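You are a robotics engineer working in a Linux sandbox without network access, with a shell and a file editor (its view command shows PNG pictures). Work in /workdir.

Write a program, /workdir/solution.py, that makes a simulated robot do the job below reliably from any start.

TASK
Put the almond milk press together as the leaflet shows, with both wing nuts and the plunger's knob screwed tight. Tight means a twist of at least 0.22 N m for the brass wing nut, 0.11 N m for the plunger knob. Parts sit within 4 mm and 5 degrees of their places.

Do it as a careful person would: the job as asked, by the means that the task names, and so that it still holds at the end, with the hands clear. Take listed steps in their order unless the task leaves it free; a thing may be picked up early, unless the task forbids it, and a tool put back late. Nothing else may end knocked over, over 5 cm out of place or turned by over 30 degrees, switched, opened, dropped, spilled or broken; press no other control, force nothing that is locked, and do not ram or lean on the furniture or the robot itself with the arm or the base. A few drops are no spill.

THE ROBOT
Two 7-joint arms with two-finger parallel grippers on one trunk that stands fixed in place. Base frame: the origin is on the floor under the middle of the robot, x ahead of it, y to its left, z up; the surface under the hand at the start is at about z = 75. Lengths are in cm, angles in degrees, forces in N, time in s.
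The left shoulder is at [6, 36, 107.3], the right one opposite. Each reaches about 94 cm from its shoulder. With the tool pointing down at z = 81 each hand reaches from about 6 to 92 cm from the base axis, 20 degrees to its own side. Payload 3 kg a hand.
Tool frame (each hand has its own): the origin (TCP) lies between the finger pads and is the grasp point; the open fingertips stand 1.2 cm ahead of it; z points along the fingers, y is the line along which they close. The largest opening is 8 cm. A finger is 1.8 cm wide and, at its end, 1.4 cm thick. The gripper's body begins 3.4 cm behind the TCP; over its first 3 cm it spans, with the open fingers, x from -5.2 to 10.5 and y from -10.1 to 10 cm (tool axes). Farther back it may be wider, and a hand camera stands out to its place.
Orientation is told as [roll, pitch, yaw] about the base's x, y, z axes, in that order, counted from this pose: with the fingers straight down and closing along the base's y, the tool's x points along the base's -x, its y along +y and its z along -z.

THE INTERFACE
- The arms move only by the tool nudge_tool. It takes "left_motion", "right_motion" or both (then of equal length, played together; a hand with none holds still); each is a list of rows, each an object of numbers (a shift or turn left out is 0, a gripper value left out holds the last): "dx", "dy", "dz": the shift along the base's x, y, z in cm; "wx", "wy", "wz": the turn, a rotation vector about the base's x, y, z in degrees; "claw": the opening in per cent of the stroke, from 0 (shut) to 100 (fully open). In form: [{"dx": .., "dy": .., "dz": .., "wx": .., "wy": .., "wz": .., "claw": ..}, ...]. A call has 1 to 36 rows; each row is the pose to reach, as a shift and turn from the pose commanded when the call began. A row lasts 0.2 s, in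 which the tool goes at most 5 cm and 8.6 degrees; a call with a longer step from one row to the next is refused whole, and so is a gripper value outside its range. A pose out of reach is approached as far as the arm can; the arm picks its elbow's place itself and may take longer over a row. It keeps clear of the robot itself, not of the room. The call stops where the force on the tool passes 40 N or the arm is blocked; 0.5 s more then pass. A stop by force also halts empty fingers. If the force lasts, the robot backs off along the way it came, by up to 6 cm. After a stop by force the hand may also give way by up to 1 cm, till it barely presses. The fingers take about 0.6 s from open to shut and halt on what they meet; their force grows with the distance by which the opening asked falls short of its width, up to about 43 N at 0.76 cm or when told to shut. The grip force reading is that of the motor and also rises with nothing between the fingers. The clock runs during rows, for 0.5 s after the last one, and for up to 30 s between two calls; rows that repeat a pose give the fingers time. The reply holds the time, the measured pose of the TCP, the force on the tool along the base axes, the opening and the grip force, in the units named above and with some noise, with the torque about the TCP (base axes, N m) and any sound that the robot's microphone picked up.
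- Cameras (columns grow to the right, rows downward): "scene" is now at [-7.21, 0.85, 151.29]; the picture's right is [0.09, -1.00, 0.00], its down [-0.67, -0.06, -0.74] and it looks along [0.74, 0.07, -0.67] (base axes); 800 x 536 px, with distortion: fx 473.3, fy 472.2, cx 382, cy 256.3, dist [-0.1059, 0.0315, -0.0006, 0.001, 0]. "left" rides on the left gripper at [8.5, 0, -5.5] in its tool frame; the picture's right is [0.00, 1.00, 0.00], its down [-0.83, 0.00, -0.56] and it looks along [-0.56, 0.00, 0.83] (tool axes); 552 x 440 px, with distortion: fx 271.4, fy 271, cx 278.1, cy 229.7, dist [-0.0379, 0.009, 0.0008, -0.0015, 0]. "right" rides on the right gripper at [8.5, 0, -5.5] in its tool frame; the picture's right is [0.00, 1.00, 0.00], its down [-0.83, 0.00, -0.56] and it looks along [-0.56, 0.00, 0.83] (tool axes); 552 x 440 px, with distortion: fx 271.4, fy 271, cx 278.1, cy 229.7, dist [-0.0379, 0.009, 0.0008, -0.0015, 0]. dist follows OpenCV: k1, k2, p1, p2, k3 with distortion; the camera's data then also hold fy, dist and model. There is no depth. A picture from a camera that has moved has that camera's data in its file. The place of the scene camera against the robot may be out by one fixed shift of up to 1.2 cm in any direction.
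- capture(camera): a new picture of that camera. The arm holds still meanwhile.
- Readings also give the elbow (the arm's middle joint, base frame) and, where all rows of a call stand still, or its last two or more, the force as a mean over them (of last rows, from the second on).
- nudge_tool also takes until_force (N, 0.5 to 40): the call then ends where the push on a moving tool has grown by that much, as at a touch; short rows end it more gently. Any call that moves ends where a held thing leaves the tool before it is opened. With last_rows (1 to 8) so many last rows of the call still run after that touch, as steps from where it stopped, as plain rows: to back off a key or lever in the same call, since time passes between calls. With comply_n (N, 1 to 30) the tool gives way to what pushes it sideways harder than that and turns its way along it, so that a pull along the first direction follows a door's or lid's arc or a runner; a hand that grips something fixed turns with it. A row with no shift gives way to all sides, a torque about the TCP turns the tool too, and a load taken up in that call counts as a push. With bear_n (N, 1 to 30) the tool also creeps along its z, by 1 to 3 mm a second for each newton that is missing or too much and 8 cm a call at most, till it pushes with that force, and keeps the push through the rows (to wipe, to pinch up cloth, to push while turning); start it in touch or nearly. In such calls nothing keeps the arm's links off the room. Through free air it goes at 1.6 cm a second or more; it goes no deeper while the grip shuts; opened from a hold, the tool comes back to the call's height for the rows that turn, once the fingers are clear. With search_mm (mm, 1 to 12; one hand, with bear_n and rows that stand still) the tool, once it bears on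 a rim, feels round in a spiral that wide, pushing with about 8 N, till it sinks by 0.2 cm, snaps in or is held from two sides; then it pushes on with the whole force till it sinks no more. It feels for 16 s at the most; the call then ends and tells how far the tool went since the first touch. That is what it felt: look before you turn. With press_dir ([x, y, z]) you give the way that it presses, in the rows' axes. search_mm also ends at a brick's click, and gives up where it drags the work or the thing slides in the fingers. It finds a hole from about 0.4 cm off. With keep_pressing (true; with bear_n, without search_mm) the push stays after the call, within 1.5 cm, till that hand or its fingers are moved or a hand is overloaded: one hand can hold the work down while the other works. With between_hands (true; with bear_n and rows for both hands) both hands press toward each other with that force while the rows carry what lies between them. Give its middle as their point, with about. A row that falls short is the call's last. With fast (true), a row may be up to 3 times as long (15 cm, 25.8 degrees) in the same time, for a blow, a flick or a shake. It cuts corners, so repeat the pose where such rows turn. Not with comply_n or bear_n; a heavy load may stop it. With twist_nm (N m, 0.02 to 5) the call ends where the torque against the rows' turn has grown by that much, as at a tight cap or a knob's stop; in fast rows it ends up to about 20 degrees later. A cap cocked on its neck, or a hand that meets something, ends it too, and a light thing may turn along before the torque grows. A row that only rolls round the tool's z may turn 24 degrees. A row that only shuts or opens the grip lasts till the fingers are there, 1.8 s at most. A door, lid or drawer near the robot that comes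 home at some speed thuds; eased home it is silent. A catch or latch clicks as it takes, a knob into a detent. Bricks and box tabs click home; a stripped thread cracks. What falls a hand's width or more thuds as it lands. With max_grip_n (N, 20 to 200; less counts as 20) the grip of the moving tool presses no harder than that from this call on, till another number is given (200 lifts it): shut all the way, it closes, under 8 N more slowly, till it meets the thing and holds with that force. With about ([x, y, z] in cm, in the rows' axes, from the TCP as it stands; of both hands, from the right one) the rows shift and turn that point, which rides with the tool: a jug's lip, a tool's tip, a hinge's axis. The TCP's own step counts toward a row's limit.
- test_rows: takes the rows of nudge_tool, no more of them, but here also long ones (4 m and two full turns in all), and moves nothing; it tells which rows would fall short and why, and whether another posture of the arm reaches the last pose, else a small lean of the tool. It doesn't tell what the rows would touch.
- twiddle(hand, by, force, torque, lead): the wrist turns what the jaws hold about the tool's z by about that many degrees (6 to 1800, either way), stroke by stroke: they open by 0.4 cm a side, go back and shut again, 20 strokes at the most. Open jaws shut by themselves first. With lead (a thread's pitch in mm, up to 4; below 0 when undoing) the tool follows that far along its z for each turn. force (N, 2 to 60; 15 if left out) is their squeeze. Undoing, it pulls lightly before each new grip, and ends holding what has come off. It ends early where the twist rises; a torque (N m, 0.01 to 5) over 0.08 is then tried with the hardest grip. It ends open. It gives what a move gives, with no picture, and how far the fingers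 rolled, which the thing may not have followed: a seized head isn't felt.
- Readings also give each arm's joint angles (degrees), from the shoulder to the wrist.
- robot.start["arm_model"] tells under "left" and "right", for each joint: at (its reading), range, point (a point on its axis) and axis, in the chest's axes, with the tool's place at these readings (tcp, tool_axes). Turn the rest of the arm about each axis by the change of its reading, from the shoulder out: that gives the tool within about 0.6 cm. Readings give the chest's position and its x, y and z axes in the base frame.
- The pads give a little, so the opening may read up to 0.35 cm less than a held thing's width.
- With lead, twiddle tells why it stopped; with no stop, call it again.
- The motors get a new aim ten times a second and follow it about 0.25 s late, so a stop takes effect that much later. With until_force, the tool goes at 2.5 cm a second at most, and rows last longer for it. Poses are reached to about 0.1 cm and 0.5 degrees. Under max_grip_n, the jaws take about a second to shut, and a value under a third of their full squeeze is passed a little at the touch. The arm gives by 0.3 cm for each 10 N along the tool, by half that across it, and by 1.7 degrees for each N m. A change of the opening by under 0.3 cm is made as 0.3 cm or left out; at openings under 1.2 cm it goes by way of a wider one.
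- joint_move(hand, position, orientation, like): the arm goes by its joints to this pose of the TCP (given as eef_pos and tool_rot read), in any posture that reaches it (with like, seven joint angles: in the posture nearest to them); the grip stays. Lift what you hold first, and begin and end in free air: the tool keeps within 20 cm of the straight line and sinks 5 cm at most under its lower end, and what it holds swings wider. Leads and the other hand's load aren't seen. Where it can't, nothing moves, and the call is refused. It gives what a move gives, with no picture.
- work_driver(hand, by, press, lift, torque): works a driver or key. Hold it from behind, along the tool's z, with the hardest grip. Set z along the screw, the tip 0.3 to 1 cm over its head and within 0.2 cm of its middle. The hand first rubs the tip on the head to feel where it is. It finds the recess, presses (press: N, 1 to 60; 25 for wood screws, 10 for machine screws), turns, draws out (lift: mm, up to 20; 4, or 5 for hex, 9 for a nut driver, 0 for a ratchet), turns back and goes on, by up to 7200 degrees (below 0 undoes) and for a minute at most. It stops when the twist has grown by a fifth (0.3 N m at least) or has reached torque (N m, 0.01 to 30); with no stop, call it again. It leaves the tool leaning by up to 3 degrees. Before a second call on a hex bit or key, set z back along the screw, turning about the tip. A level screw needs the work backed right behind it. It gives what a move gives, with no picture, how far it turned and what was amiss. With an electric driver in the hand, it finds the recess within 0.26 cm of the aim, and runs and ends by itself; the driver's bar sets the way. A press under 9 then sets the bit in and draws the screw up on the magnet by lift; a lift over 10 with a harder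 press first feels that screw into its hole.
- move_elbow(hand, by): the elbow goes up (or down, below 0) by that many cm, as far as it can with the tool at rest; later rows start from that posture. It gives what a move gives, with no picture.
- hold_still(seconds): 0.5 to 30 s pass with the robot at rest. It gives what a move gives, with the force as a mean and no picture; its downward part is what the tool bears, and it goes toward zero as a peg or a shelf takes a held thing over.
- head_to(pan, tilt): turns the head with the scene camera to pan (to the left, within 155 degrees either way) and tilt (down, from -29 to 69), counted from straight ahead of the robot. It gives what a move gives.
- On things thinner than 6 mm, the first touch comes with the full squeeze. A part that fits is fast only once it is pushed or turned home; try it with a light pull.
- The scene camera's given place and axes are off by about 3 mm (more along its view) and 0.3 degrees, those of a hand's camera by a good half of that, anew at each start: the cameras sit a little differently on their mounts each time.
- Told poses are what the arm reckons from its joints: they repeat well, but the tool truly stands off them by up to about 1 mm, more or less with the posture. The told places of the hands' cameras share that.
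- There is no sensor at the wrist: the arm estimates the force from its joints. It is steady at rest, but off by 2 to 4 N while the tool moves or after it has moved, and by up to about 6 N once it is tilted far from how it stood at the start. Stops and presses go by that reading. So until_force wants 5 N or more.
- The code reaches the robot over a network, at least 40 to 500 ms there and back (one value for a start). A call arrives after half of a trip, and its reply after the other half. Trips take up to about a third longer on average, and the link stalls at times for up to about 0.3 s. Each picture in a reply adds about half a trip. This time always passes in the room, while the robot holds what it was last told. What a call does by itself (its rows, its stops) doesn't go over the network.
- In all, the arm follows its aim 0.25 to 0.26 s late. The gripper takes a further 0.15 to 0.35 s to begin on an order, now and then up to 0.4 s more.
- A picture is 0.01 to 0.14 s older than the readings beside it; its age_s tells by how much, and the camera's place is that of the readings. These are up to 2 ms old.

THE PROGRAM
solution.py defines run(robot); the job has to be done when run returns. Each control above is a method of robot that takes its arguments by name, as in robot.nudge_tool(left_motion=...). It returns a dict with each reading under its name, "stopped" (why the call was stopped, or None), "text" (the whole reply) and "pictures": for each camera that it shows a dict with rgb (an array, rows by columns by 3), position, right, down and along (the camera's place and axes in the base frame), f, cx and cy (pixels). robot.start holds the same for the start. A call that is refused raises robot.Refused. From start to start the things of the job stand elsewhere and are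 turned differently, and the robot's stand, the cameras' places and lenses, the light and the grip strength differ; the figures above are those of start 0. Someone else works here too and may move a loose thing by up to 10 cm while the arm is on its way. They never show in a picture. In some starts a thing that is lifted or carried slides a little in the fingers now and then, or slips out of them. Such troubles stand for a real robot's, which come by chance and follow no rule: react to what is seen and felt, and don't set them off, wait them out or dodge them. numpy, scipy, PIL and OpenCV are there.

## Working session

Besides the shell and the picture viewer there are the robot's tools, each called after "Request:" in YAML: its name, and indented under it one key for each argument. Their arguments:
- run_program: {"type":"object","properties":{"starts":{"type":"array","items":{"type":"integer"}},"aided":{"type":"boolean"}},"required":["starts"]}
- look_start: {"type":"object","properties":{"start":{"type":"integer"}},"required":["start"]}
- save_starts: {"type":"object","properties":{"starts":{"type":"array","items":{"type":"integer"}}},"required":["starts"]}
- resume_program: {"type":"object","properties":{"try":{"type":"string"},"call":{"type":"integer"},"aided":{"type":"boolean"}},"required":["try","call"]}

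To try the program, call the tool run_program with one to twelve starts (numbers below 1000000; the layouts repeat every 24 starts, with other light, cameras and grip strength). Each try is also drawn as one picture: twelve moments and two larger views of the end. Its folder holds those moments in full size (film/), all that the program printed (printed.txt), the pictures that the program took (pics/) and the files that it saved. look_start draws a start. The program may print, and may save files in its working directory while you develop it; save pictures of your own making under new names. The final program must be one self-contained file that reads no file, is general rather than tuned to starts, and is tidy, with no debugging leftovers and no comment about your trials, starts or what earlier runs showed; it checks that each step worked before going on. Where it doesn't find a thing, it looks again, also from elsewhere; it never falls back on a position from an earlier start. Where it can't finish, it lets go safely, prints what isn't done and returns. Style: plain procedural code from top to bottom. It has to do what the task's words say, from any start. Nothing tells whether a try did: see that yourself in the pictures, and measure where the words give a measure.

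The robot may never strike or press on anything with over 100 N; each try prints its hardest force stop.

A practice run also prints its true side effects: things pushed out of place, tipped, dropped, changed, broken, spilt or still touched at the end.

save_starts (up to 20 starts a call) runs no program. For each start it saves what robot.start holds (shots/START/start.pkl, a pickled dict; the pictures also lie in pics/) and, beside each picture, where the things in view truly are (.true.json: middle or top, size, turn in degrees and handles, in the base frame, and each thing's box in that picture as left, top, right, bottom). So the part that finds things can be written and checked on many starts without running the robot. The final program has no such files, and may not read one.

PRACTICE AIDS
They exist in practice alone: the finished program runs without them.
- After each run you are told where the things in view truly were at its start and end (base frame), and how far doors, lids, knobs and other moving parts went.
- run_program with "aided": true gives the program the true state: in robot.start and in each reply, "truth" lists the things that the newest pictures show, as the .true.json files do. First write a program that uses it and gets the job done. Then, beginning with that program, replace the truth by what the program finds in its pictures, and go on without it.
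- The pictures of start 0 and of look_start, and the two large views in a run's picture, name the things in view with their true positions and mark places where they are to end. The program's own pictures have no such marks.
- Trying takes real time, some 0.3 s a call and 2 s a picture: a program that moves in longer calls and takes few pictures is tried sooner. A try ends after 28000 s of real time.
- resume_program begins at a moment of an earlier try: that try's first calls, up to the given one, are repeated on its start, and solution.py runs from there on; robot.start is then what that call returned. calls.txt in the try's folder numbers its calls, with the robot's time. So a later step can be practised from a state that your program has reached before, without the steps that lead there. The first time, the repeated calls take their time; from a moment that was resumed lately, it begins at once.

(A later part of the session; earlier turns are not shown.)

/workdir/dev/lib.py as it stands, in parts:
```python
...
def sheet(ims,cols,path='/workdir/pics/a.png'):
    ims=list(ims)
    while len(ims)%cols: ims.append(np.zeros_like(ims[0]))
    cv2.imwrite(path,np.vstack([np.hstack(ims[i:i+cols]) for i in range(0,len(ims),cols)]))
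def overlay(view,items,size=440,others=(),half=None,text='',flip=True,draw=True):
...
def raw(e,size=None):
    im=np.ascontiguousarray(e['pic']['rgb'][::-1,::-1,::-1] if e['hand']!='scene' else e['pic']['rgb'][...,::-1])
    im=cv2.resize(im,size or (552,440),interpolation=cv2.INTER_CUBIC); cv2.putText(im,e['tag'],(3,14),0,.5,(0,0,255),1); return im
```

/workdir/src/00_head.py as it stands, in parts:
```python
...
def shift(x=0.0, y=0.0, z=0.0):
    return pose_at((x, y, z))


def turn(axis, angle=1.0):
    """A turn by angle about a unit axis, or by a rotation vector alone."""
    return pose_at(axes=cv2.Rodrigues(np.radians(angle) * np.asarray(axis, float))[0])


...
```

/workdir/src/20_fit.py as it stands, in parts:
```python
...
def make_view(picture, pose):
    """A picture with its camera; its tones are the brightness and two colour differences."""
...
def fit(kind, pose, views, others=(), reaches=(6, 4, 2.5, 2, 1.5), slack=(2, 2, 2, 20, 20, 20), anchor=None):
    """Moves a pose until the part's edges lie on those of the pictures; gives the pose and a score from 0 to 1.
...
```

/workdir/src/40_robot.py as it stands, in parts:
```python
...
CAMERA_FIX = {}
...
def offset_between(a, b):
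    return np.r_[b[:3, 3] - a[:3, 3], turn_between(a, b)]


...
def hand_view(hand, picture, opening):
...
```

Request:
run_program:
  starts: [0,2,3,4,7,8,11,14,16,17,18,21]
  aided: true

```text
start 0: the program ran to its end; ended at 12 s after 12 calls; force stops 0; side effects: none; picture: runs/016_start0/film.png
truly, at the start (base frame, cm): press base middle [75.0, 5.0, 84.0], turned -90.0 degrees; milk bowl middle [80.6, 27.7, 78.2], turned -90.0 degrees; white sieve stand middle [66.0, 27.3, 77.0], turned 0.0 degrees; sieve disc middle [66.1, -44.5, 75.8], turned 88.0 degrees; perforated cylinder middle [87.5, -21.1, 79.7], turned 116.0 degrees; plunger middle [60.3, -11.0, 83.9], turned 165.0 degrees; walnut crossbar middle [67.0, 52.5, 76.4], turned 158.0 degrees; black spacer sleeve middle [76.8, 38.0, 82.4], turned -90.0 degrees; black spacer sleeve middle [74.4, -26.1, 82.4], turned -86.0 degrees; plunger knob middle [61.5, -33.4, 77.8], turned -41.0 degrees; brass wing nut middle [81.7, 49.4, 75.9], turned 78.0 degrees; brass wing nut middle [84.9, 1.0, 75.8], turned 143.0 degrees; drying board middle [73.8, 34.5, 76.5], turned -90.0 degrees; drying board middle [74.8, -25.6, 76.5], turned -86.0 degrees
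truly, at the end (base frame, cm): press base middle [75.0, 5.0, 84.0], turned -90.0 degrees; milk bowl middle [80.6, 27.7, 78.2], turned -90.0 degrees; white sieve stand middle [66.0, 27.3, 77.0], turned 0.0 degrees; sieve disc middle [66.1, -44.5, 75.8], turned 88.0 degrees; perforated cylinder middle [87.5, -21.1, 79.7], turned 116.0 degrees; plunger middle [60.3, -11.0, 83.9], turned 165.0 degrees; walnut crossbar middle [67.0, 52.5, 76.4], turned 158.0 degrees; black spacer sleeve middle [76.8, 38.0, 82.4], turned -90.0 degrees; black spacer sleeve middle [74.4, -26.1, 82.4], turned -86.0 degrees; plunger knob middle [61.5, -33.4, 77.8], turned -41.0 degrees; brass wing nut middle [81.7, 49.4, 75.9], turned 78.0 degrees; brass wing nut middle [84.9, 1.0, 75.8], turned 143.0 degrees; drying board middle [74.8, -25.6, 76.5], turned -86.0 degrees; drying board middle [73.8, 34.5, 76.5], turned -90.0 degrees

start 2: the program ran to its end; ended at 17 s after 12 calls; force stops 0; side effects: none; picture: runs/016_start2/film.png
truly, at the start (base frame, cm): press base middle [69.2, 0.7, 84.0], turned -90.0 degrees; milk bowl middle [75.6, 22.7, 78.2], turned -90.0 degrees; white sieve stand middle [61.0, 22.3, 77.0], turned 0.0 degrees; sieve disc middle [58.3, -16.3, 76.8], turned -88.0 degrees; perforated cylinder middle [76.9, -16.2, 79.7], turned -73.0 degrees; plunger middle [87.3, -33.8, 83.8], turned 12.0 degrees; walnut crossbar middle [68.8, 40.5, 76.8], turned 0.0 degrees; black spacer sleeve middle [71.8, 33.0, 82.4], turned -90.0 degrees; black spacer sleeve middle [68.3, -30.0, 82.4], turned -90.0 degrees; plunger knob middle [52.1, -30.4, 76.8], turned -94.0 degrees; brass wing nut middle [76.8, 33.6, 76.8], turned -54.0 degrees; brass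 wing nut middle [60.4, -48.0, 75.8], turned 100.0 degrees; drying board middle [68.8, -29.5, 76.5], turned -90.0 degrees; drying board middle [68.8, 29.5, 76.5], turned -90.0 degrees
truly, at the end (base frame, cm): press base middle [69.2, 0.7, 84.0], turned -90.0 degrees; milk bowl middle [75.6, 22.7, 78.2], turned -90.0 degrees; white sieve stand middle [61.0, 22.3, 77.0], turned 0.0 degrees; sieve disc middle [58.3, -16.3, 76.8], turned -88.0 degrees; perforated cylinder middle [76.9, -16.2, 79.7], turned -73.0 degrees; plunger middle [87.3, -33.8, 83.8], turned 12.0 degrees; walnut crossbar middle [68.8, 40.5, 76.8], turned 0.0 degrees; black spacer sleeve middle [71.8, 33.0, 82.4], turned -90.0 degrees; black spacer sleeve middle [68.3, -30.0, 82.4], turned -90.0 degrees; plunger knob middle [52.1, -30.4, 76.8], turned -94.0 degrees; brass wing nut middle [76.8, 33.6, 76.8], turned -54.0 degrees; brass wing nut middle [60.4, -48.0, 75.8], turned 100.0 degrees; drying board middle [68.8, -29.5, 76.5], turned -90.0 degrees; drying board middle [68.8, 29.5, 76.5], turned -90.0 degrees

start 3: the program ran to its end; ended at 12 s after 12 calls; force stops 0; side effects: none; picture: runs/016_start3/film.png
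truly, at the start (base frame, cm): press base middle [63.8, -4.3, 84.0], turned -87.0 degrees; milk bowl middle [69.8, 17.2, 78.2], turned -90.0 degrees; white sieve stand middle [55.2, 16.7, 77.0], turned 0.0 degrees; sieve disc middle [71.1, -29.3, 76.8], turned 147.0 degrees; perforated cylinder middle [72.0, -50.8, 79.2], turned 106.0 degrees; plunger middle [55.0, -28.8, 84.4], turned -104.0 degrees; walnut crossbar middle [58.9, 43.1, 75.8], turned -168.0 degrees; black spacer sleeve middle [65.9, 27.4, 82.4], turned -90.0 degrees; black spacer sleeve middle [64.3, -34.8, 82.4], turned -82.0 degrees; plunger knob middle [63.0, -43.4, 77.8], turned -68.0 degrees; brass wing nut middle [59.2, 8.7, 75.9], turned 14.0 degrees; brass wing nut middle [79.1, -40.0, 76.8], turned -109.0 degrees; drying board middle [62.9, 23.9, 76.5], turned -90.0 degrees; drying board middle [64.7, -34.3, 76.5], turned -82.0 degrees; lid middle [93.5, 22.5, 84.9], turned -75.0 degrees; carob jar middle [93.5, 22.5, 80.1], turned -75.0 degrees
truly, at the end (base frame, cm): press base middle [63.8, -4.3, 84.0], turned -87.0 degrees; milk bowl middle [69.8, 17.2, 78.2], turned -90.0 degrees; white sieve stand middle [55.2, 16.7, 77.0], turned 0.0 degrees; sieve disc middle [71.1, -29.3, 76.8], turned 147.0 degrees; perforated cylinder middle [72.0, -50.8, 79.2], turned 106.0 degrees; plunger middle [55.0, -28.8, 84.4], turned -104.0 degrees; walnut crossbar middle [58.9, 43.1, 75.8], turned -168.0 degrees; black spacer sleeve middle [65.9, 27.4, 82.4], turned -90.0 degrees; black spacer sleeve middle [64.3, -34.8, 82.4], turned -82.0 degrees; plunger knob middle [63.0, -43.4, 77.8], turned -68.0 degrees; brass wing nut middle [59.2, 8.7, 75.9], turned 14.0 degrees; brass wing nut middle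 [79.1, -40.0, 76.8], turned -109.0 degrees; drying board middle [64.7, -34.3, 76.5], turned -82.0 degrees; drying board middle [62.9, 23.9, 76.5], turned -90.0 degrees

start 4: the program ran to its end; ended at 15 s after 12 calls; force stops 0; side effects: none; picture: runs/016_start4/film.png
truly, at the start (base frame, cm): press base middle [70.5, -0.1, 84.0], turned -64.0 degrees; milk bowl middle [75.6, 22.7, 78.2], turned -90.0 degrees; white sieve stand middle [61.0, 22.3, 77.0], turned 0.0 degrees; sieve disc middle [56.3, -23.2, 76.8], turned 51.0 degrees; perforated cylinder middle [86.9, -37.4, 79.2], turned -94.0 degrees; plunger middle [76.8, -47.6, 83.8], turned 0.0 degrees; walnut crossbar middle [68.8, 40.5, 76.8], turned 0.0 degrees; black spacer sleeve middle [71.8, 33.0, 82.4], turned -90.0 degrees; black spacer sleeve middle [68.3, -30.0, 82.4], turned -90.0 degrees; plunger knob middle [64.6, -47.8, 76.8], turned 109.0 degrees; brass wing nut middle [51.7, 19.5, 75.8], turned 117.0 degrees; brass wing nut middle [77.6, -26.4, 76.8], turned 65.0 degrees; drying board middle [68.8, -29.5, 76.5], turned -90.0 degrees; drying board middle [68.8, 29.5, 76.5], turned -90.0 degrees
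truly, at the end (base frame, cm): press base middle [70.5, -0.1, 84.0], turned -64.0 degrees; milk bowl middle [75.6, 22.7, 78.2], turned -90.0 degrees; white sieve stand middle [61.0, 22.3, 77.0], turned 0.0 degrees; sieve disc middle [56.3, -23.2, 76.8], turned 51.0 degrees; perforated cylinder middle [86.9, -37.4, 79.2], turned -94.0 degrees; plunger middle [76.8, -47.6, 83.8], turned 0.0 degrees; walnut crossbar middle [68.8, 40.5, 76.8], turned 0.0 degrees; black spacer sleeve middle [71.8, 33.0, 82.4], turned -90.0 degrees; black spacer sleeve middle [68.3, -30.0, 82.4], turned -90.0 degrees; plunger knob middle [64.6, -47.8, 76.8], turned 109.0 degrees; brass wing nut middle [51.7, 19.5, 75.8], turned 117.0 degrees; brass wing nut middle [77.6, -26.4, 76.8], turned 65.0 degrees; drying board middle [68.8, -29.5, 76.5], turned -90.0 degrees; drying board middle [68.8, 29.5, 76.5], turned -90.0 degrees

start 7: the program ran to its end; ended at 18 s after 12 calls; force stops 0; side effects: none; picture: runs/016_start7/film.png
truly, at the start (base frame, cm): press base middle [75.0, -15.0, 84.0], turned -90.0 degrees; milk bowl middle [85.6, 2.4, 78.2], turned 91.0 degrees; white sieve stand middle [66.0, 7.3, 77.0], turned 0.0 degrees; sieve disc middle [61.1, -12.1, 75.8], turned -125.0 degrees; perforated cylinder middle [88.1, -37.8, 79.7], turned 165.0 degrees; plunger middle [62.5, -46.6, 84.4], turned -104.0 degrees; walnut crossbar middle [67.4, 33.0, 75.8], turned 0.0 degrees; black spacer sleeve middle [76.8, 18.0, 82.4], turned -90.0 degrees; black spacer sleeve middle [73.3, -45.0, 82.4], turned -90.0 degrees; plunger knob middle [70.9, -38.1, 77.8], turned 102.0 degrees; brass wing nut middle [61.8, 27.8, 76.8], turned -154.0 degrees;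 brass wing nut middle [91.1, -46.4, 75.8], turned 48.0 degrees; drying board middle [73.8, 14.5, 76.5], turned -90.0 degrees
truly, at the end (base frame, cm): press base middle [75.0, -15.0, 84.0], turned -90.0 degrees; milk bowl middle [85.6, 2.4, 78.2], turned 91.0 degrees; white sieve stand middle [66.0, 7.3, 77.0], turned 0.0 degrees; sieve disc middle [61.1, -12.1, 75.8], turned -125.0 degrees; perforated cylinder middle [88.1, -37.8, 79.7], turned 165.0 degrees; plunger middle [62.5, -46.6, 84.4], turned -104.0 degrees; walnut crossbar middle [67.4, 33.0, 75.8], turned 0.0 degrees; black spacer sleeve middle [76.8, 18.0, 82.4], turned -90.0 degrees; black spacer sleeve middle [73.3, -45.0, 82.4], turned -90.0 degrees; plunger knob middle [70.9, -38.1, 77.8], turned 102.0 degrees; brass wing nut middle [61.8, 27.8, 76.8], turned -154.0 degrees; brass wing nut middle [91.1, -46.4, 75.8], turned 48.0 degrees; drying board middle [73.8, 14.5, 76.5], turned -90.0 degrees; drying board middle [73.8, -44.5, 76.5], turned -90.0 degrees

start 8: the program ran to its end; ended at 11 s after 12 calls; force stops 0; side effects: none; picture: runs/016_start8/film.png
truly, at the start (base frame, cm): press base middle [75.0, 5.0, 84.0], turned -90.0 degrees; milk bowl middle [86.7, 23.2, 78.2], turned -173.0 degrees; white sieve stand middle [66.0, 27.3, 77.0], turned 0.0 degrees; sieve disc middle [63.4, -11.8, 76.8], turned 51.0 degrees; perforated cylinder middle [81.4, -14.9, 79.7], turned 11.0 degrees; plunger middle [64.8, -28.9, 84.4], turned -43.0 degrees; walnut crossbar middle [73.8, 45.5, 76.8], turned 0.0 degrees; black spacer sleeve middle [76.8, 38.0, 82.4], turned -90.0 degrees; black spacer sleeve middle [73.3, -25.0, 82.4], turned -90.0 degrees;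 plunger knob middle [65.7, -44.7, 76.8], turned 28.0 degrees; brass wing nut middle [83.0, 37.5, 76.8], turned -145.0 degrees; brass wing nut middle [90.6, -11.5, 75.8], turned 36.0 degrees; drying board middle [73.8, -24.5, 76.5], turned -90.0 degrees; drying board middle [73.8, 34.5, 76.5], turned -90.0 degrees
truly, at the end (base frame, cm): press base middle [75.0, 5.0, 84.0], turned -90.0 degrees; milk bowl middle [86.7, 23.2, 78.2], turned -173.0 degrees; white sieve stand middle [66.0, 27.3, 77.0], turned 0.0 degrees; sieve disc middle [63.4, -11.8, 76.8], turned 51.0 degrees; perforated cylinder middle [81.4, -14.9, 79.7], turned 11.0 degrees; plunger middle [64.8, -28.9, 84.4], turned -43.0 degrees; walnut crossbar middle [73.8, 45.5, 76.8], turned 0.0 degrees; black spacer sleeve middle [76.8, 38.0, 82.4], turned -90.0 degrees; black spacer sleeve middle [73.3, -25.0, 82.4], turned -90.0 degrees; plunger knob middle [65.7, -44.7, 76.8], turned 28.0 degrees; brass wing nut middle [83.0, 37.5, 76.8], turned -145.0 degrees; brass wing nut middle [90.6, -11.5, 75.8], turned 36.0 degrees; drying board middle [73.8, -24.5, 76.5], turned -90.0 degrees; drying board middle [73.8, 34.5, 76.5], turned -90.0 degrees

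start 11: the program ran to its end; ended at 16 s after 12 calls; force stops 0; side effects: none; picture: runs/016_start11/film.png
truly, at the start (base frame, cm): press base middle [69.3, -15.6, 84.0], turned -85.0 degrees; milk bowl middle [75.6, 7.7, 78.2], turned -90.0 degrees; white sieve stand middle [59.1, 4.6, 77.0], turned 179.0 degrees; sieve disc middle [78.6, -61.3, 76.4], turned 102.0 degrees; perforated cylinder middle [66.5, -37.8, 79.7], turned 119.0 degrees; plunger middle [86.9, -47.5, 83.9], turned 86.0 degrees; walnut crossbar middle [68.8, 25.5, 76.8], turned 0.0 degrees; black spacer sleeve middle [71.8, 18.0, 82.4], turned -90.0 degrees; black spacer sleeve middle [68.1, -45.9, 82.4], turned -87.0 degrees; plunger knob middle [55.6, -27.5, 76.8], turned 161.0 degrees; brass wing nut middle [63.9, 32.4, 75.8], turned 82.0 degrees; brass wing nut middle [59.3, -54.0, 76.8], turned 164.0 degrees; drying board middle [68.8, 14.5, 76.5], turned -90.0 degrees; drying board middle [68.5, -45.4, 76.5], turned -87.0 degrees
truly, at the end (base frame, cm): press base middle [69.3, -15.6, 84.0], turned -85.0 degrees; milk bowl middle [75.6, 7.7, 78.2], turned -90.0 degrees; white sieve stand middle [59.1, 4.6, 77.0], turned 179.0 degrees; sieve disc middle [78.6, -61.3, 76.4], turned 102.0 degrees; perforated cylinder middle [66.5, -37.8, 79.7], turned 119.0 degrees; plunger middle [86.9, -47.5, 83.9], turned 86.0 degrees; walnut crossbar middle [68.8, 25.5, 76.8], turned 0.0 degrees; black spacer sleeve middle [71.8, 18.0, 82.4], turned -90.0 degrees; black spacer sleeve middle [68.1, -45.9, 82.4], turned -87.0 degrees; plunger knob middle [55.6, -27.5, 76.8], turned 161.0 degrees; brass wing nut middle [63.9, 32.4, 75.8], turned 82.0 degrees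; brass wing nut middle [59.3, -54.0, 76.8], turned 164.0 degrees; drying board middle [68.5, -45.4, 76.5], turned -87.0 degrees; drying board middle [68.8, 14.5, 76.5], turned -90.0 degrees

start 14: the program ran to its end; ended at 12 s after 12 calls; force stops 0; side effects: none; picture: runs/016_start14/film.png
truly, at the start (base frame, cm): press base middle [65.5, -5.6, 84.0], turned -99.0 degrees; milk bowl middle [76.0, 15.1, 78.2], turned -4.0 degrees; white sieve stand middle [60.2, 12.7, 77.0], turned -14.0 degrees; sieve disc middle [50.5, -25.7, 76.8], turned 174.0 degrees; perforated cylinder middle [67.0, -23.2, 79.7], turned 81.0 degrees; plunger middle [82.2, -38.7, 83.9], turned -57.0 degrees; walnut crossbar middle [69.6, 43.1, 76.3], turned -19.0 degrees; black spacer sleeve middle [66.8, 28.0, 82.4], turned -90.0 degrees; black spacer sleeve middle [63.5, -36.5, 82.4], turned -81.0 degrees; plunger knob middle [53.3, -44.7, 77.8], turned 124.0 degrees; brass wing nut middle [48.5, -1.6, 75.8], turned 73.0 degrees; brass wing nut middle [68.4, -50.8, 75.8], turned -8.0 degrees; drying board middle [63.8, 24.5, 76.5], turned -90.0 degrees; drying board middle [63.9, -35.9, 76.5], turned -81.0 degrees; lid middle [93.5, 22.5, 84.9], turned -75.0 degrees; carob jar middle [93.5, 22.5, 80.1], turned -75.0 degrees
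truly, at the end (base frame, cm): press base middle [65.5, -5.6, 84.0], turned -99.0 degrees; milk bowl middle [76.0, 15.1, 78.2], turned -4.0 degrees; white sieve stand middle [60.2, 12.7, 77.0], turned -14.0 degrees; sieve disc middle [50.5, -25.7, 76.8], turned 174.0 degrees; perforated cylinder middle [67.0, -23.2, 79.7], turned 81.0 degrees; plunger middle [82.2, -38.7, 83.9], turned -57.0 degrees; walnut crossbar middle [69.6, 43.1, 76.3], turned -19.0 degrees; black spacer sleeve middle [66.8, 28.0, 82.4], turned -90.0 degrees; black spacer sleeve middle [63.5, -36.5, 82.4], turned -81.0 degrees; plunger knob middle [53.3, -44.7, 77.8], turned 124.0 degrees; brass wing nut middle [48.5, -1.6, 75.8], turned 73.0 degrees; brass wing nut middle [68.4, -50.8, 75.8], turned -8.0 degrees; drying board middle [63.9, -35.9, 76.5], turned -81.0 degrees; drying board middle [63.8, 24.5, 76.5], turned -90.0 degrees

start 16: the program ran to its end; ended at 13 s after 12 calls; force stops 0; side effects: none; picture: runs/016_start16/film.png
truly, at the start (base frame, cm): press base middle [75.3, -14.2, 84.0], turned -87.0 degrees; milk bowl middle [86.8, 5.8, 78.2], turned 82.0 degrees; white sieve stand middle [59.7, 3.7, 77.0], turned 19.0 degrees; sieve disc middle [64.0, -34.4, 76.8], turned -8.0 degrees; perforated cylinder middle [87.6, -32.3, 79.4], turned -90.0 degrees; plunger middle [71.1, -54.8, 84.4], turned -100.0 degrees; walnut crossbar middle [65.7, 30.8, 75.8], turned -1.0 degrees; black spacer sleeve middle [76.8, 18.0, 82.4], turned -90.0 degrees; black spacer sleeve middle [73.5, -46.3, 82.4], turned -84.0 degrees; plunger knob middle [57.2, -45.3, 76.8], turned -163.0 degrees; brass wing nut middle [60.0, -4.6, 75.8], turned -6.0 degrees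; brass wing nut middle [82.5, -56.8, 76.8], turned 106.0 degrees; drying board middle [73.8, 14.5, 76.5], turned -90.0 degrees; drying board middle [73.9, -45.7, 76.5], turned -84.0 degrees
truly, at the end (base frame, cm): press base middle [75.3, -14.2, 84.0], turned -87.0 degrees; milk bowl middle [86.8, 5.8, 78.2], turned 82.0 degrees; white sieve stand middle [59.7, 3.7, 77.0], turned 19.0 degrees; sieve disc middle [64.0, -34.4, 76.8], turned -8.0 degrees; perforated cylinder middle [87.6, -32.3, 79.4], turned -90.0 degrees; plunger middle [71.1, -54.8, 84.4], turned -100.0 degrees; walnut crossbar middle [65.7, 30.8, 75.8], turned -1.0 degrees; black spacer sleeve middle [76.8, 18.0, 82.4], turned -90.0 degrees; black spacer sleeve middle [73.5, -46.3, 82.4], turned -84.0 degrees; plunger knob middle [57.2, -45.3, 76.8], turned -163.0 degrees; brass wing nut middle [60.0, -4.6, 75.8], turned -6.0 degrees; brass wing nut middle [82.5, -56.8, 76.8], turned 106.0 degrees; drying board middle [73.8, 14.5, 76.5], turned -90.0 degrees; drying board middle [73.9, -45.7, 76.5], turned -84.0 degrees

start 17: the program ran to its end; ended at 15 s after 12 calls; force stops 0; side effects: none; picture: runs/016_start17/film.png
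truly, at the start (base frame, cm): press base middle [65.6, -4.4, 84.0], turned -98.0 degrees; milk bowl middle [69.8, 17.6, 78.2], turned -92.0 degrees; white sieve stand middle [49.4, 6.2, 76.0], turned -38.0 degrees; sieve disc middle [58.7, -43.6, 76.8], turned -174.0 degrees; perforated cylinder middle [77.3, -25.4, 79.7], turned -43.0 degrees; plunger middle [73.0, -53.7, 83.8], turned 124.0 degrees; walnut crossbar middle [63.6, 35.6, 76.8], turned -2.0 degrees; black spacer sleeve middle [66.3, 28.0, 82.4], turned -92.0 degrees; black spacer sleeve middle [64.8, -36.2, 82.4], turned -89.0 degrees; plunger knob middle [48.7, -15.2, 76.8], turned 4.0 degrees; brass wing nut middle [72.1, 27.6, 76.8], turned 42.0 degrees; brass wing nut middle [66.9, -31.6, 76.8], turned 111.0 degrees; drying board middle [63.2, 24.6, 76.5], turned -92.0 degrees; lid middle [93.5, 22.5, 84.9], turned -75.0 degrees; drying board middle [65.3, -35.7, 76.5], turned -89.0 degrees; carob jar middle [93.5, 22.5, 80.1], turned -75.0 degrees
truly, at the end (base frame, cm): press base middle [65.6, -4.4, 84.0], turned -98.0 degrees; milk bowl middle [69.8, 17.6, 78.2], turned -92.0 degrees; white sieve stand middle [49.4, 6.2, 76.0], turned -38.0 degrees; sieve disc middle [58.7, -43.6, 76.8], turned -174.0 degrees; perforated cylinder middle [77.3, -25.4, 79.7], turned -43.0 degrees; plunger middle [73.0, -53.7, 83.8], turned 124.0 degrees; walnut crossbar middle [63.6, 35.6, 76.8], turned -2.0 degrees; black spacer sleeve middle [66.3, 28.0, 82.4], turned -92.0 degrees; black spacer sleeve middle [64.8, -36.2, 82.4], turned -89.0 degrees; plunger knob middle [48.7, -15.2, 76.8], turned 4.0 degrees; brass wing nut middle [72.1, 27.6, 76.8], turned 42.0 degrees; brass wing nut middle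 [66.9, -31.6, 76.8], turned 111.0 degrees; drying board middle [65.3, -35.7, 76.5], turned -89.0 degrees; drying board middle [63.2, 24.6, 76.5], turned -92.0 degrees

start 18: the program ran to its end; ended at 12 s after 12 calls; force stops 0; side effects: none; picture: runs/016_start18/film.png
truly, at the start (base frame, cm): press base middle [78.7, 1.6, 84.0], turned -90.0 degrees; milk bowl middle [85.6, 22.7, 78.2], turned -90.0 degrees; white sieve stand middle [67.7, 18.1, 77.0], turned 1.0 degrees; sieve disc middle [76.0, -15.9, 76.8], turned -89.0 degrees; perforated cylinder middle [88.4, -19.0, 79.7], turned 78.0 degrees; plunger middle [87.9, -42.4, 84.4], turned 179.0 degrees; walnut crossbar middle [78.8, 40.5, 76.8], turned 0.0 degrees; black spacer sleeve middle [81.8, 33.0, 82.4], turned -90.0 degrees; black spacer sleeve middle [79.3, -30.5, 82.4], turned -94.0 degrees; plunger knob middle [61.6, -27.3, 77.0], turned 75.0 degrees; brass wing nut middle [77.4, 46.1, 75.8], turned -94.0 degrees; brass wing nut middle [64.1, -8.6, 75.8], turned 49.0 degrees; drying board middle [79.8, -30.0, 76.5], turned -94.0 degrees; drying board middle [78.8, 29.5, 76.5], turned -90.0 degrees
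truly, at the end (base frame, cm): press base middle [78.7, 1.6, 84.0], turned -90.0 degrees; milk bowl middle [85.6, 22.7, 78.2], turned -90.0 degrees; white sieve stand middle [67.7, 18.1, 77.0], turned 1.0 degrees; sieve disc middle [76.0, -15.9, 76.8], turned -89.0 degrees; perforated cylinder middle [88.4, -19.0, 79.7], turned 78.0 degrees; plunger middle [87.9, -42.4, 84.4], turned 179.0 degrees; walnut crossbar middle [78.8, 40.5, 76.8], turned 0.0 degrees; black spacer sleeve middle [81.8, 33.0, 82.4], turned -90.0 degrees; black spacer sleeve middle [79.3, -30.5, 82.4], turned -94.0 degrees; plunger knob middle [61.6, -27.3, 77.0], turned 75.0 degrees; brass wing nut middle [77.4, 46.1, 75.8], turned -94.0 degrees; brass wing nut middle [64.1, -8.6, 75.8], turned 49.0 degrees; drying board middle [79.8, -30.0, 76.5], turned -94.0 degrees; drying board middle [78.8, 29.5, 76.5], turned -90.0 degrees

start 21: the program ran to its end; ended at 15 s after 12 calls; force stops 0; side effects: none; picture: runs/016_start21/film.png
truly, at the start (base frame, cm): press base middle [75.0, -10.0, 84.0], turned -90.0 degrees; milk bowl middle [81.0, 8.5, 78.2], turned -173.0 degrees; white sieve stand middle [60.6, 7.3, 77.0], turned 116.0 degrees; sieve disc middle [84.5, -30.5, 76.8], turned 126.0 degrees; perforated cylinder middle [88.5, -17.0, 78.7], turned -170.0 degrees; plunger middle [80.4, -50.1, 84.4], turned 46.0 degrees; walnut crossbar middle [73.8, 30.5, 76.8], turned 0.0 degrees; black spacer sleeve middle [76.8, 23.0, 82.4], turned -90.0 degrees; black spacer sleeve middle [73.3, -40.0, 82.4], turned -90.0 degrees; plunger knob middle [74.9, -58.4, 76.8], turned -178.0 degrees; brass wing nut middle [70.0, 37.0, 75.8], turned -98.0 degrees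; brass wing nut middle [70.0, -28.8, 76.8], turned -69.0 degrees; drying board middle [73.8, -39.5, 76.5], turned -90.0 degrees; drying board middle [73.8, 19.5, 76.5], turned -90.0 degrees
truly, at the end (base frame, cm): press base middle [75.0, -10.0, 84.0], turned -90.0 degrees; milk bowl middle [81.0, 8.5, 78.2], turned -173.0 degrees; white sieve stand middle [60.6, 7.3, 77.0], turned 116.0 degrees; sieve disc middle [84.5, -30.5, 76.8], turned 126.0 degrees; perforated cylinder middle [88.5, -17.0, 78.7], turned -170.0 degrees; plunger middle [80.4, -50.1, 84.4], turned 46.0 degrees; walnut crossbar middle [73.8, 30.5, 76.8], turned 0.0 degrees; black spacer sleeve middle [76.8, 23.0, 82.4], turned -90.0 degrees; black spacer sleeve middle [73.3, -40.0, 82.4], turned -90.0 degrees; plunger knob middle [74.9, -58.4, 76.8], turned -178.0 degrees; brass wing nut middle [70.0, 37.0, 75.8], turned -98.0 degrees; brass wing nut middle [70.0, -28.8, 76.8], turned -69.0 degrees; drying board middle [73.8, -39.5, 76.5], turned -90.0 degrees; drying board middle [73.8, 19.5, 76.5], turned -90.0 degrees
```

```bash
ls -l --time-style=full-iso /workdir/runs/*/log.pkl | tail -12 | awk '{print $7,$9}'
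```

```text
21:30:10.399804449 /workdir/runs/016_start0/log.pkl
21:30:16.056297485 /workdir/runs/016_start11/log.pkl
21:30:14.247009695 /workdir/runs/016_start14/log.pkl
21:30:13.362383018 /workdir/runs/016_start16/log.pkl
21:29:49.226890265 /workdir/runs/016_start17/log.pkl
21:30:32.255309341 /workdir/runs/016_start18/log.pkl
21:30:40.433857501 /workdir/runs/016_start2/log.pkl
21:30:40.519696252 /workdir/runs/016_start21/log.pkl
21:30:38.780894279 /workdir/runs/016_start3/log.pkl
21:29:51.931062109 /workdir/runs/016_start4/log.pkl
21:29:51.852431233 /workdir/runs/016_start7/log.pkl
21:29:44.931659253 /workdir/runs/016_start8/log.pkl
```

```bash
cd /workdir/dev; cat >> lib.py <<'E'
def load_run(d):
    L=pickle.load(open(d+'/log.pkl','rb')); a,b=pickle.load(open(d+'/fix.pkl','rb')); CAMERA_FIX.update(a)
    for e in L: e['view']=hand_view(e['hand'],e['pic'],e['opening']) if e['hand']!='scene' else make_view(e['pic'],e['pose'])
    return L
E
python3 - <<'E'
from lib import *
L=load_run('../runs/016_start7'); sheet([raw(e,(500,400)) for e in L[1:]],3)
E
```

```text
(no output)
```

View /workdir/pics/a.png

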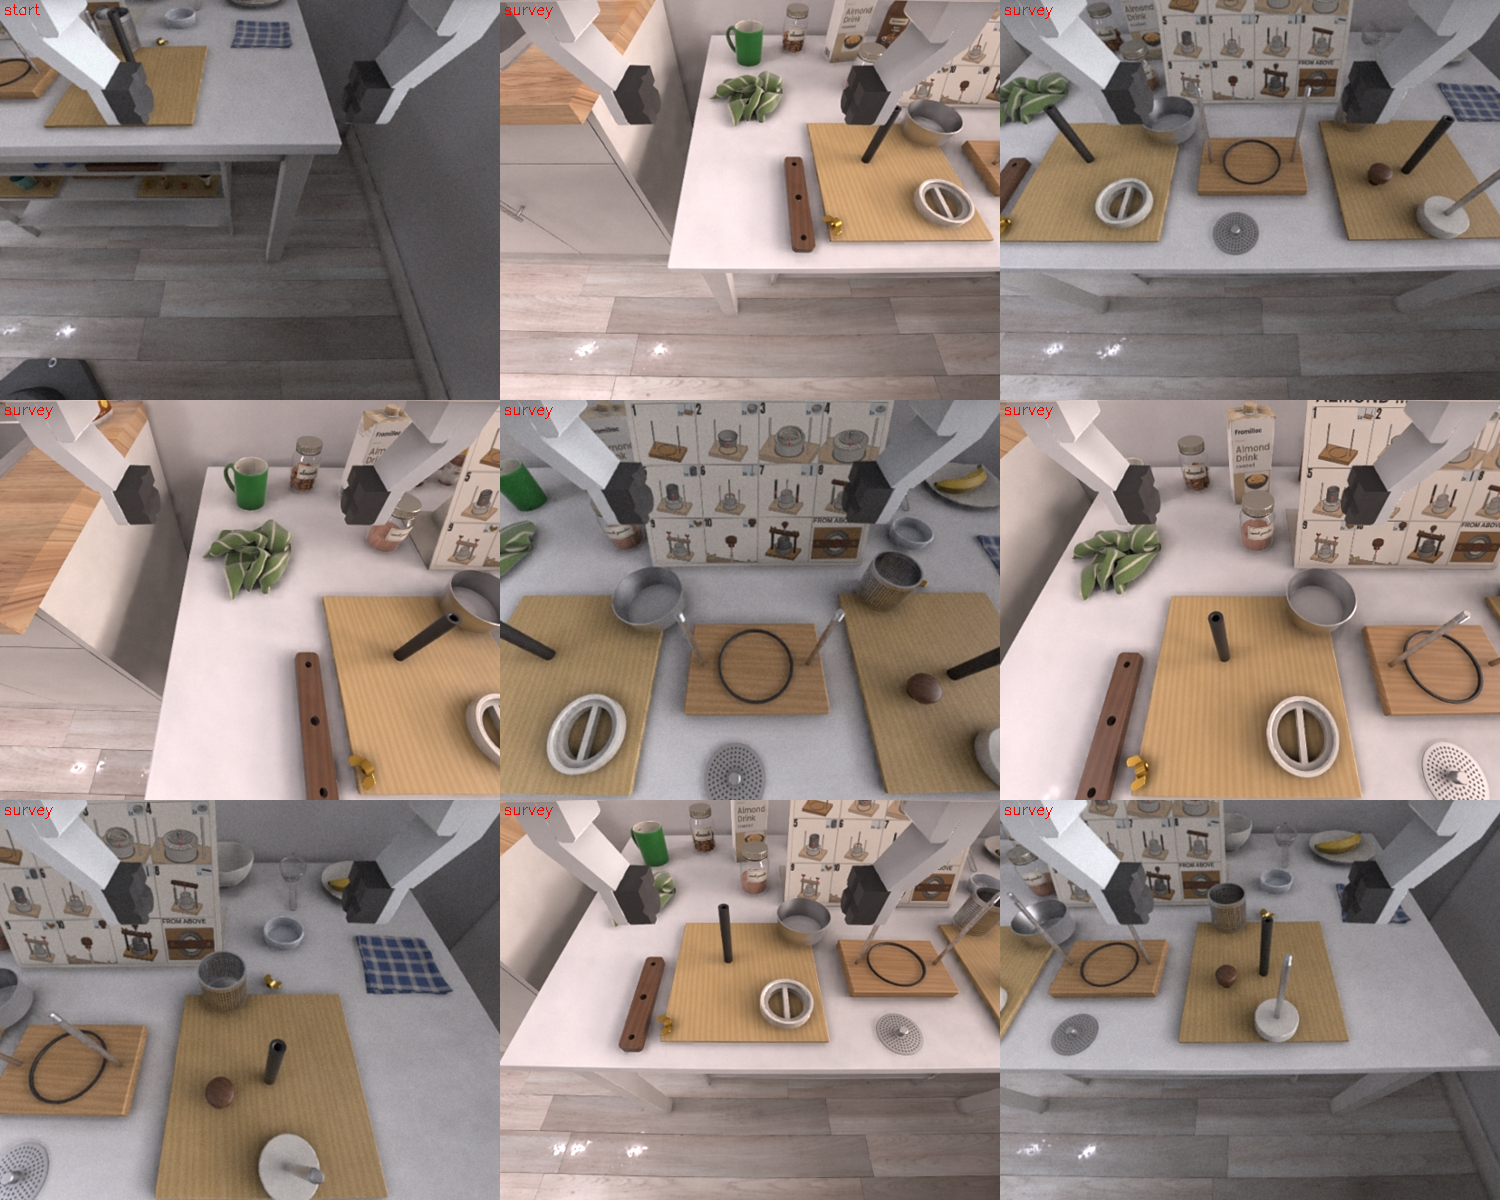

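```bash
cd /workdir/dev
python3 - <<'E'
from lib import *
L=load_run('../runs/014_start6'); ims=[]
for e in L:
    if e['tag'] in('knob pre','knob at'): ims.append(overlay(e['view'],[('knob',shift(68.5,-39.7,76))],330,draw=False))
    if e['tag']=='all': ims.append(overlay(e['view'],[('knob',shift(70.7,-.1,94.9))],330,draw=False))
L=load_run('../runs/010_start6'); ims.append(overlay(L[4]['view'],[('nut',shift(70,-7.8,92))],330,draw=False))
S=pickle.load(open('../runs/006_start6/shots.pkl','rb'))
V=[(s[0],hand_view(s[1],s[2],8.0)) for s in S if s[1]!='scene']
for tag,k,p in (('stand','stand',shift(55.4,4.1,75)@turn(Z,122)),('bowl','bowl',shift(75.6,22.7,76)),('disc','disc',shift(56.1,-39.3,76)),('cyl','cylinder',shift(82.2,-10.7,75)),('plunger','plunger',shift(79.4,-34,76)),('base','base',shift(70,0,75)@turn(Z,-90)),('bar','crossbar',shift(68.8,40.5,76)),('sleeve','sleeve',shift(71.8,33,76))):
    vs=[v for t,v in V if t==tag]; q,sc=fit(k,p,vs,slack=(.3,.3,.03,.1,.1,3)); print(tag,sc,offset_between(p,q))
    for v in vs: ims.append(overlay(v,[(k,q)],330))
sheet(ims,5)
E
```

```text
stand 0.3605144602000062 [-0.129  0.059 -0.     0.     0.002 -0.234]
bowl 0.6313762740620197 [-0.311  0.028  0.001  0.    -0.014 -0.126]
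disc 0.6334856415673291 [-0.077 -0.046  0.013  0.003 -0.004  0.008]
cyl 0.5196021014254946 [-0.179 -0.048 -0.005 -0.001  0.008 -0.03 ]
plunger 0.5834798096922954 [-0.055 -0.038  0.009 -0.019  0.003  0.074]
base 0.6164230739434933 [-0.106 -0.051 -0.009  0.005  0.011 -0.131]
bar 0.7074345921580536 [-0.151  0.068 -0.007 -0.     0.008 -0.15 ]
sleeve 0.7507806935522343 [-0.25   0.047  0.002 -0.004 -0.002  0.033]
```

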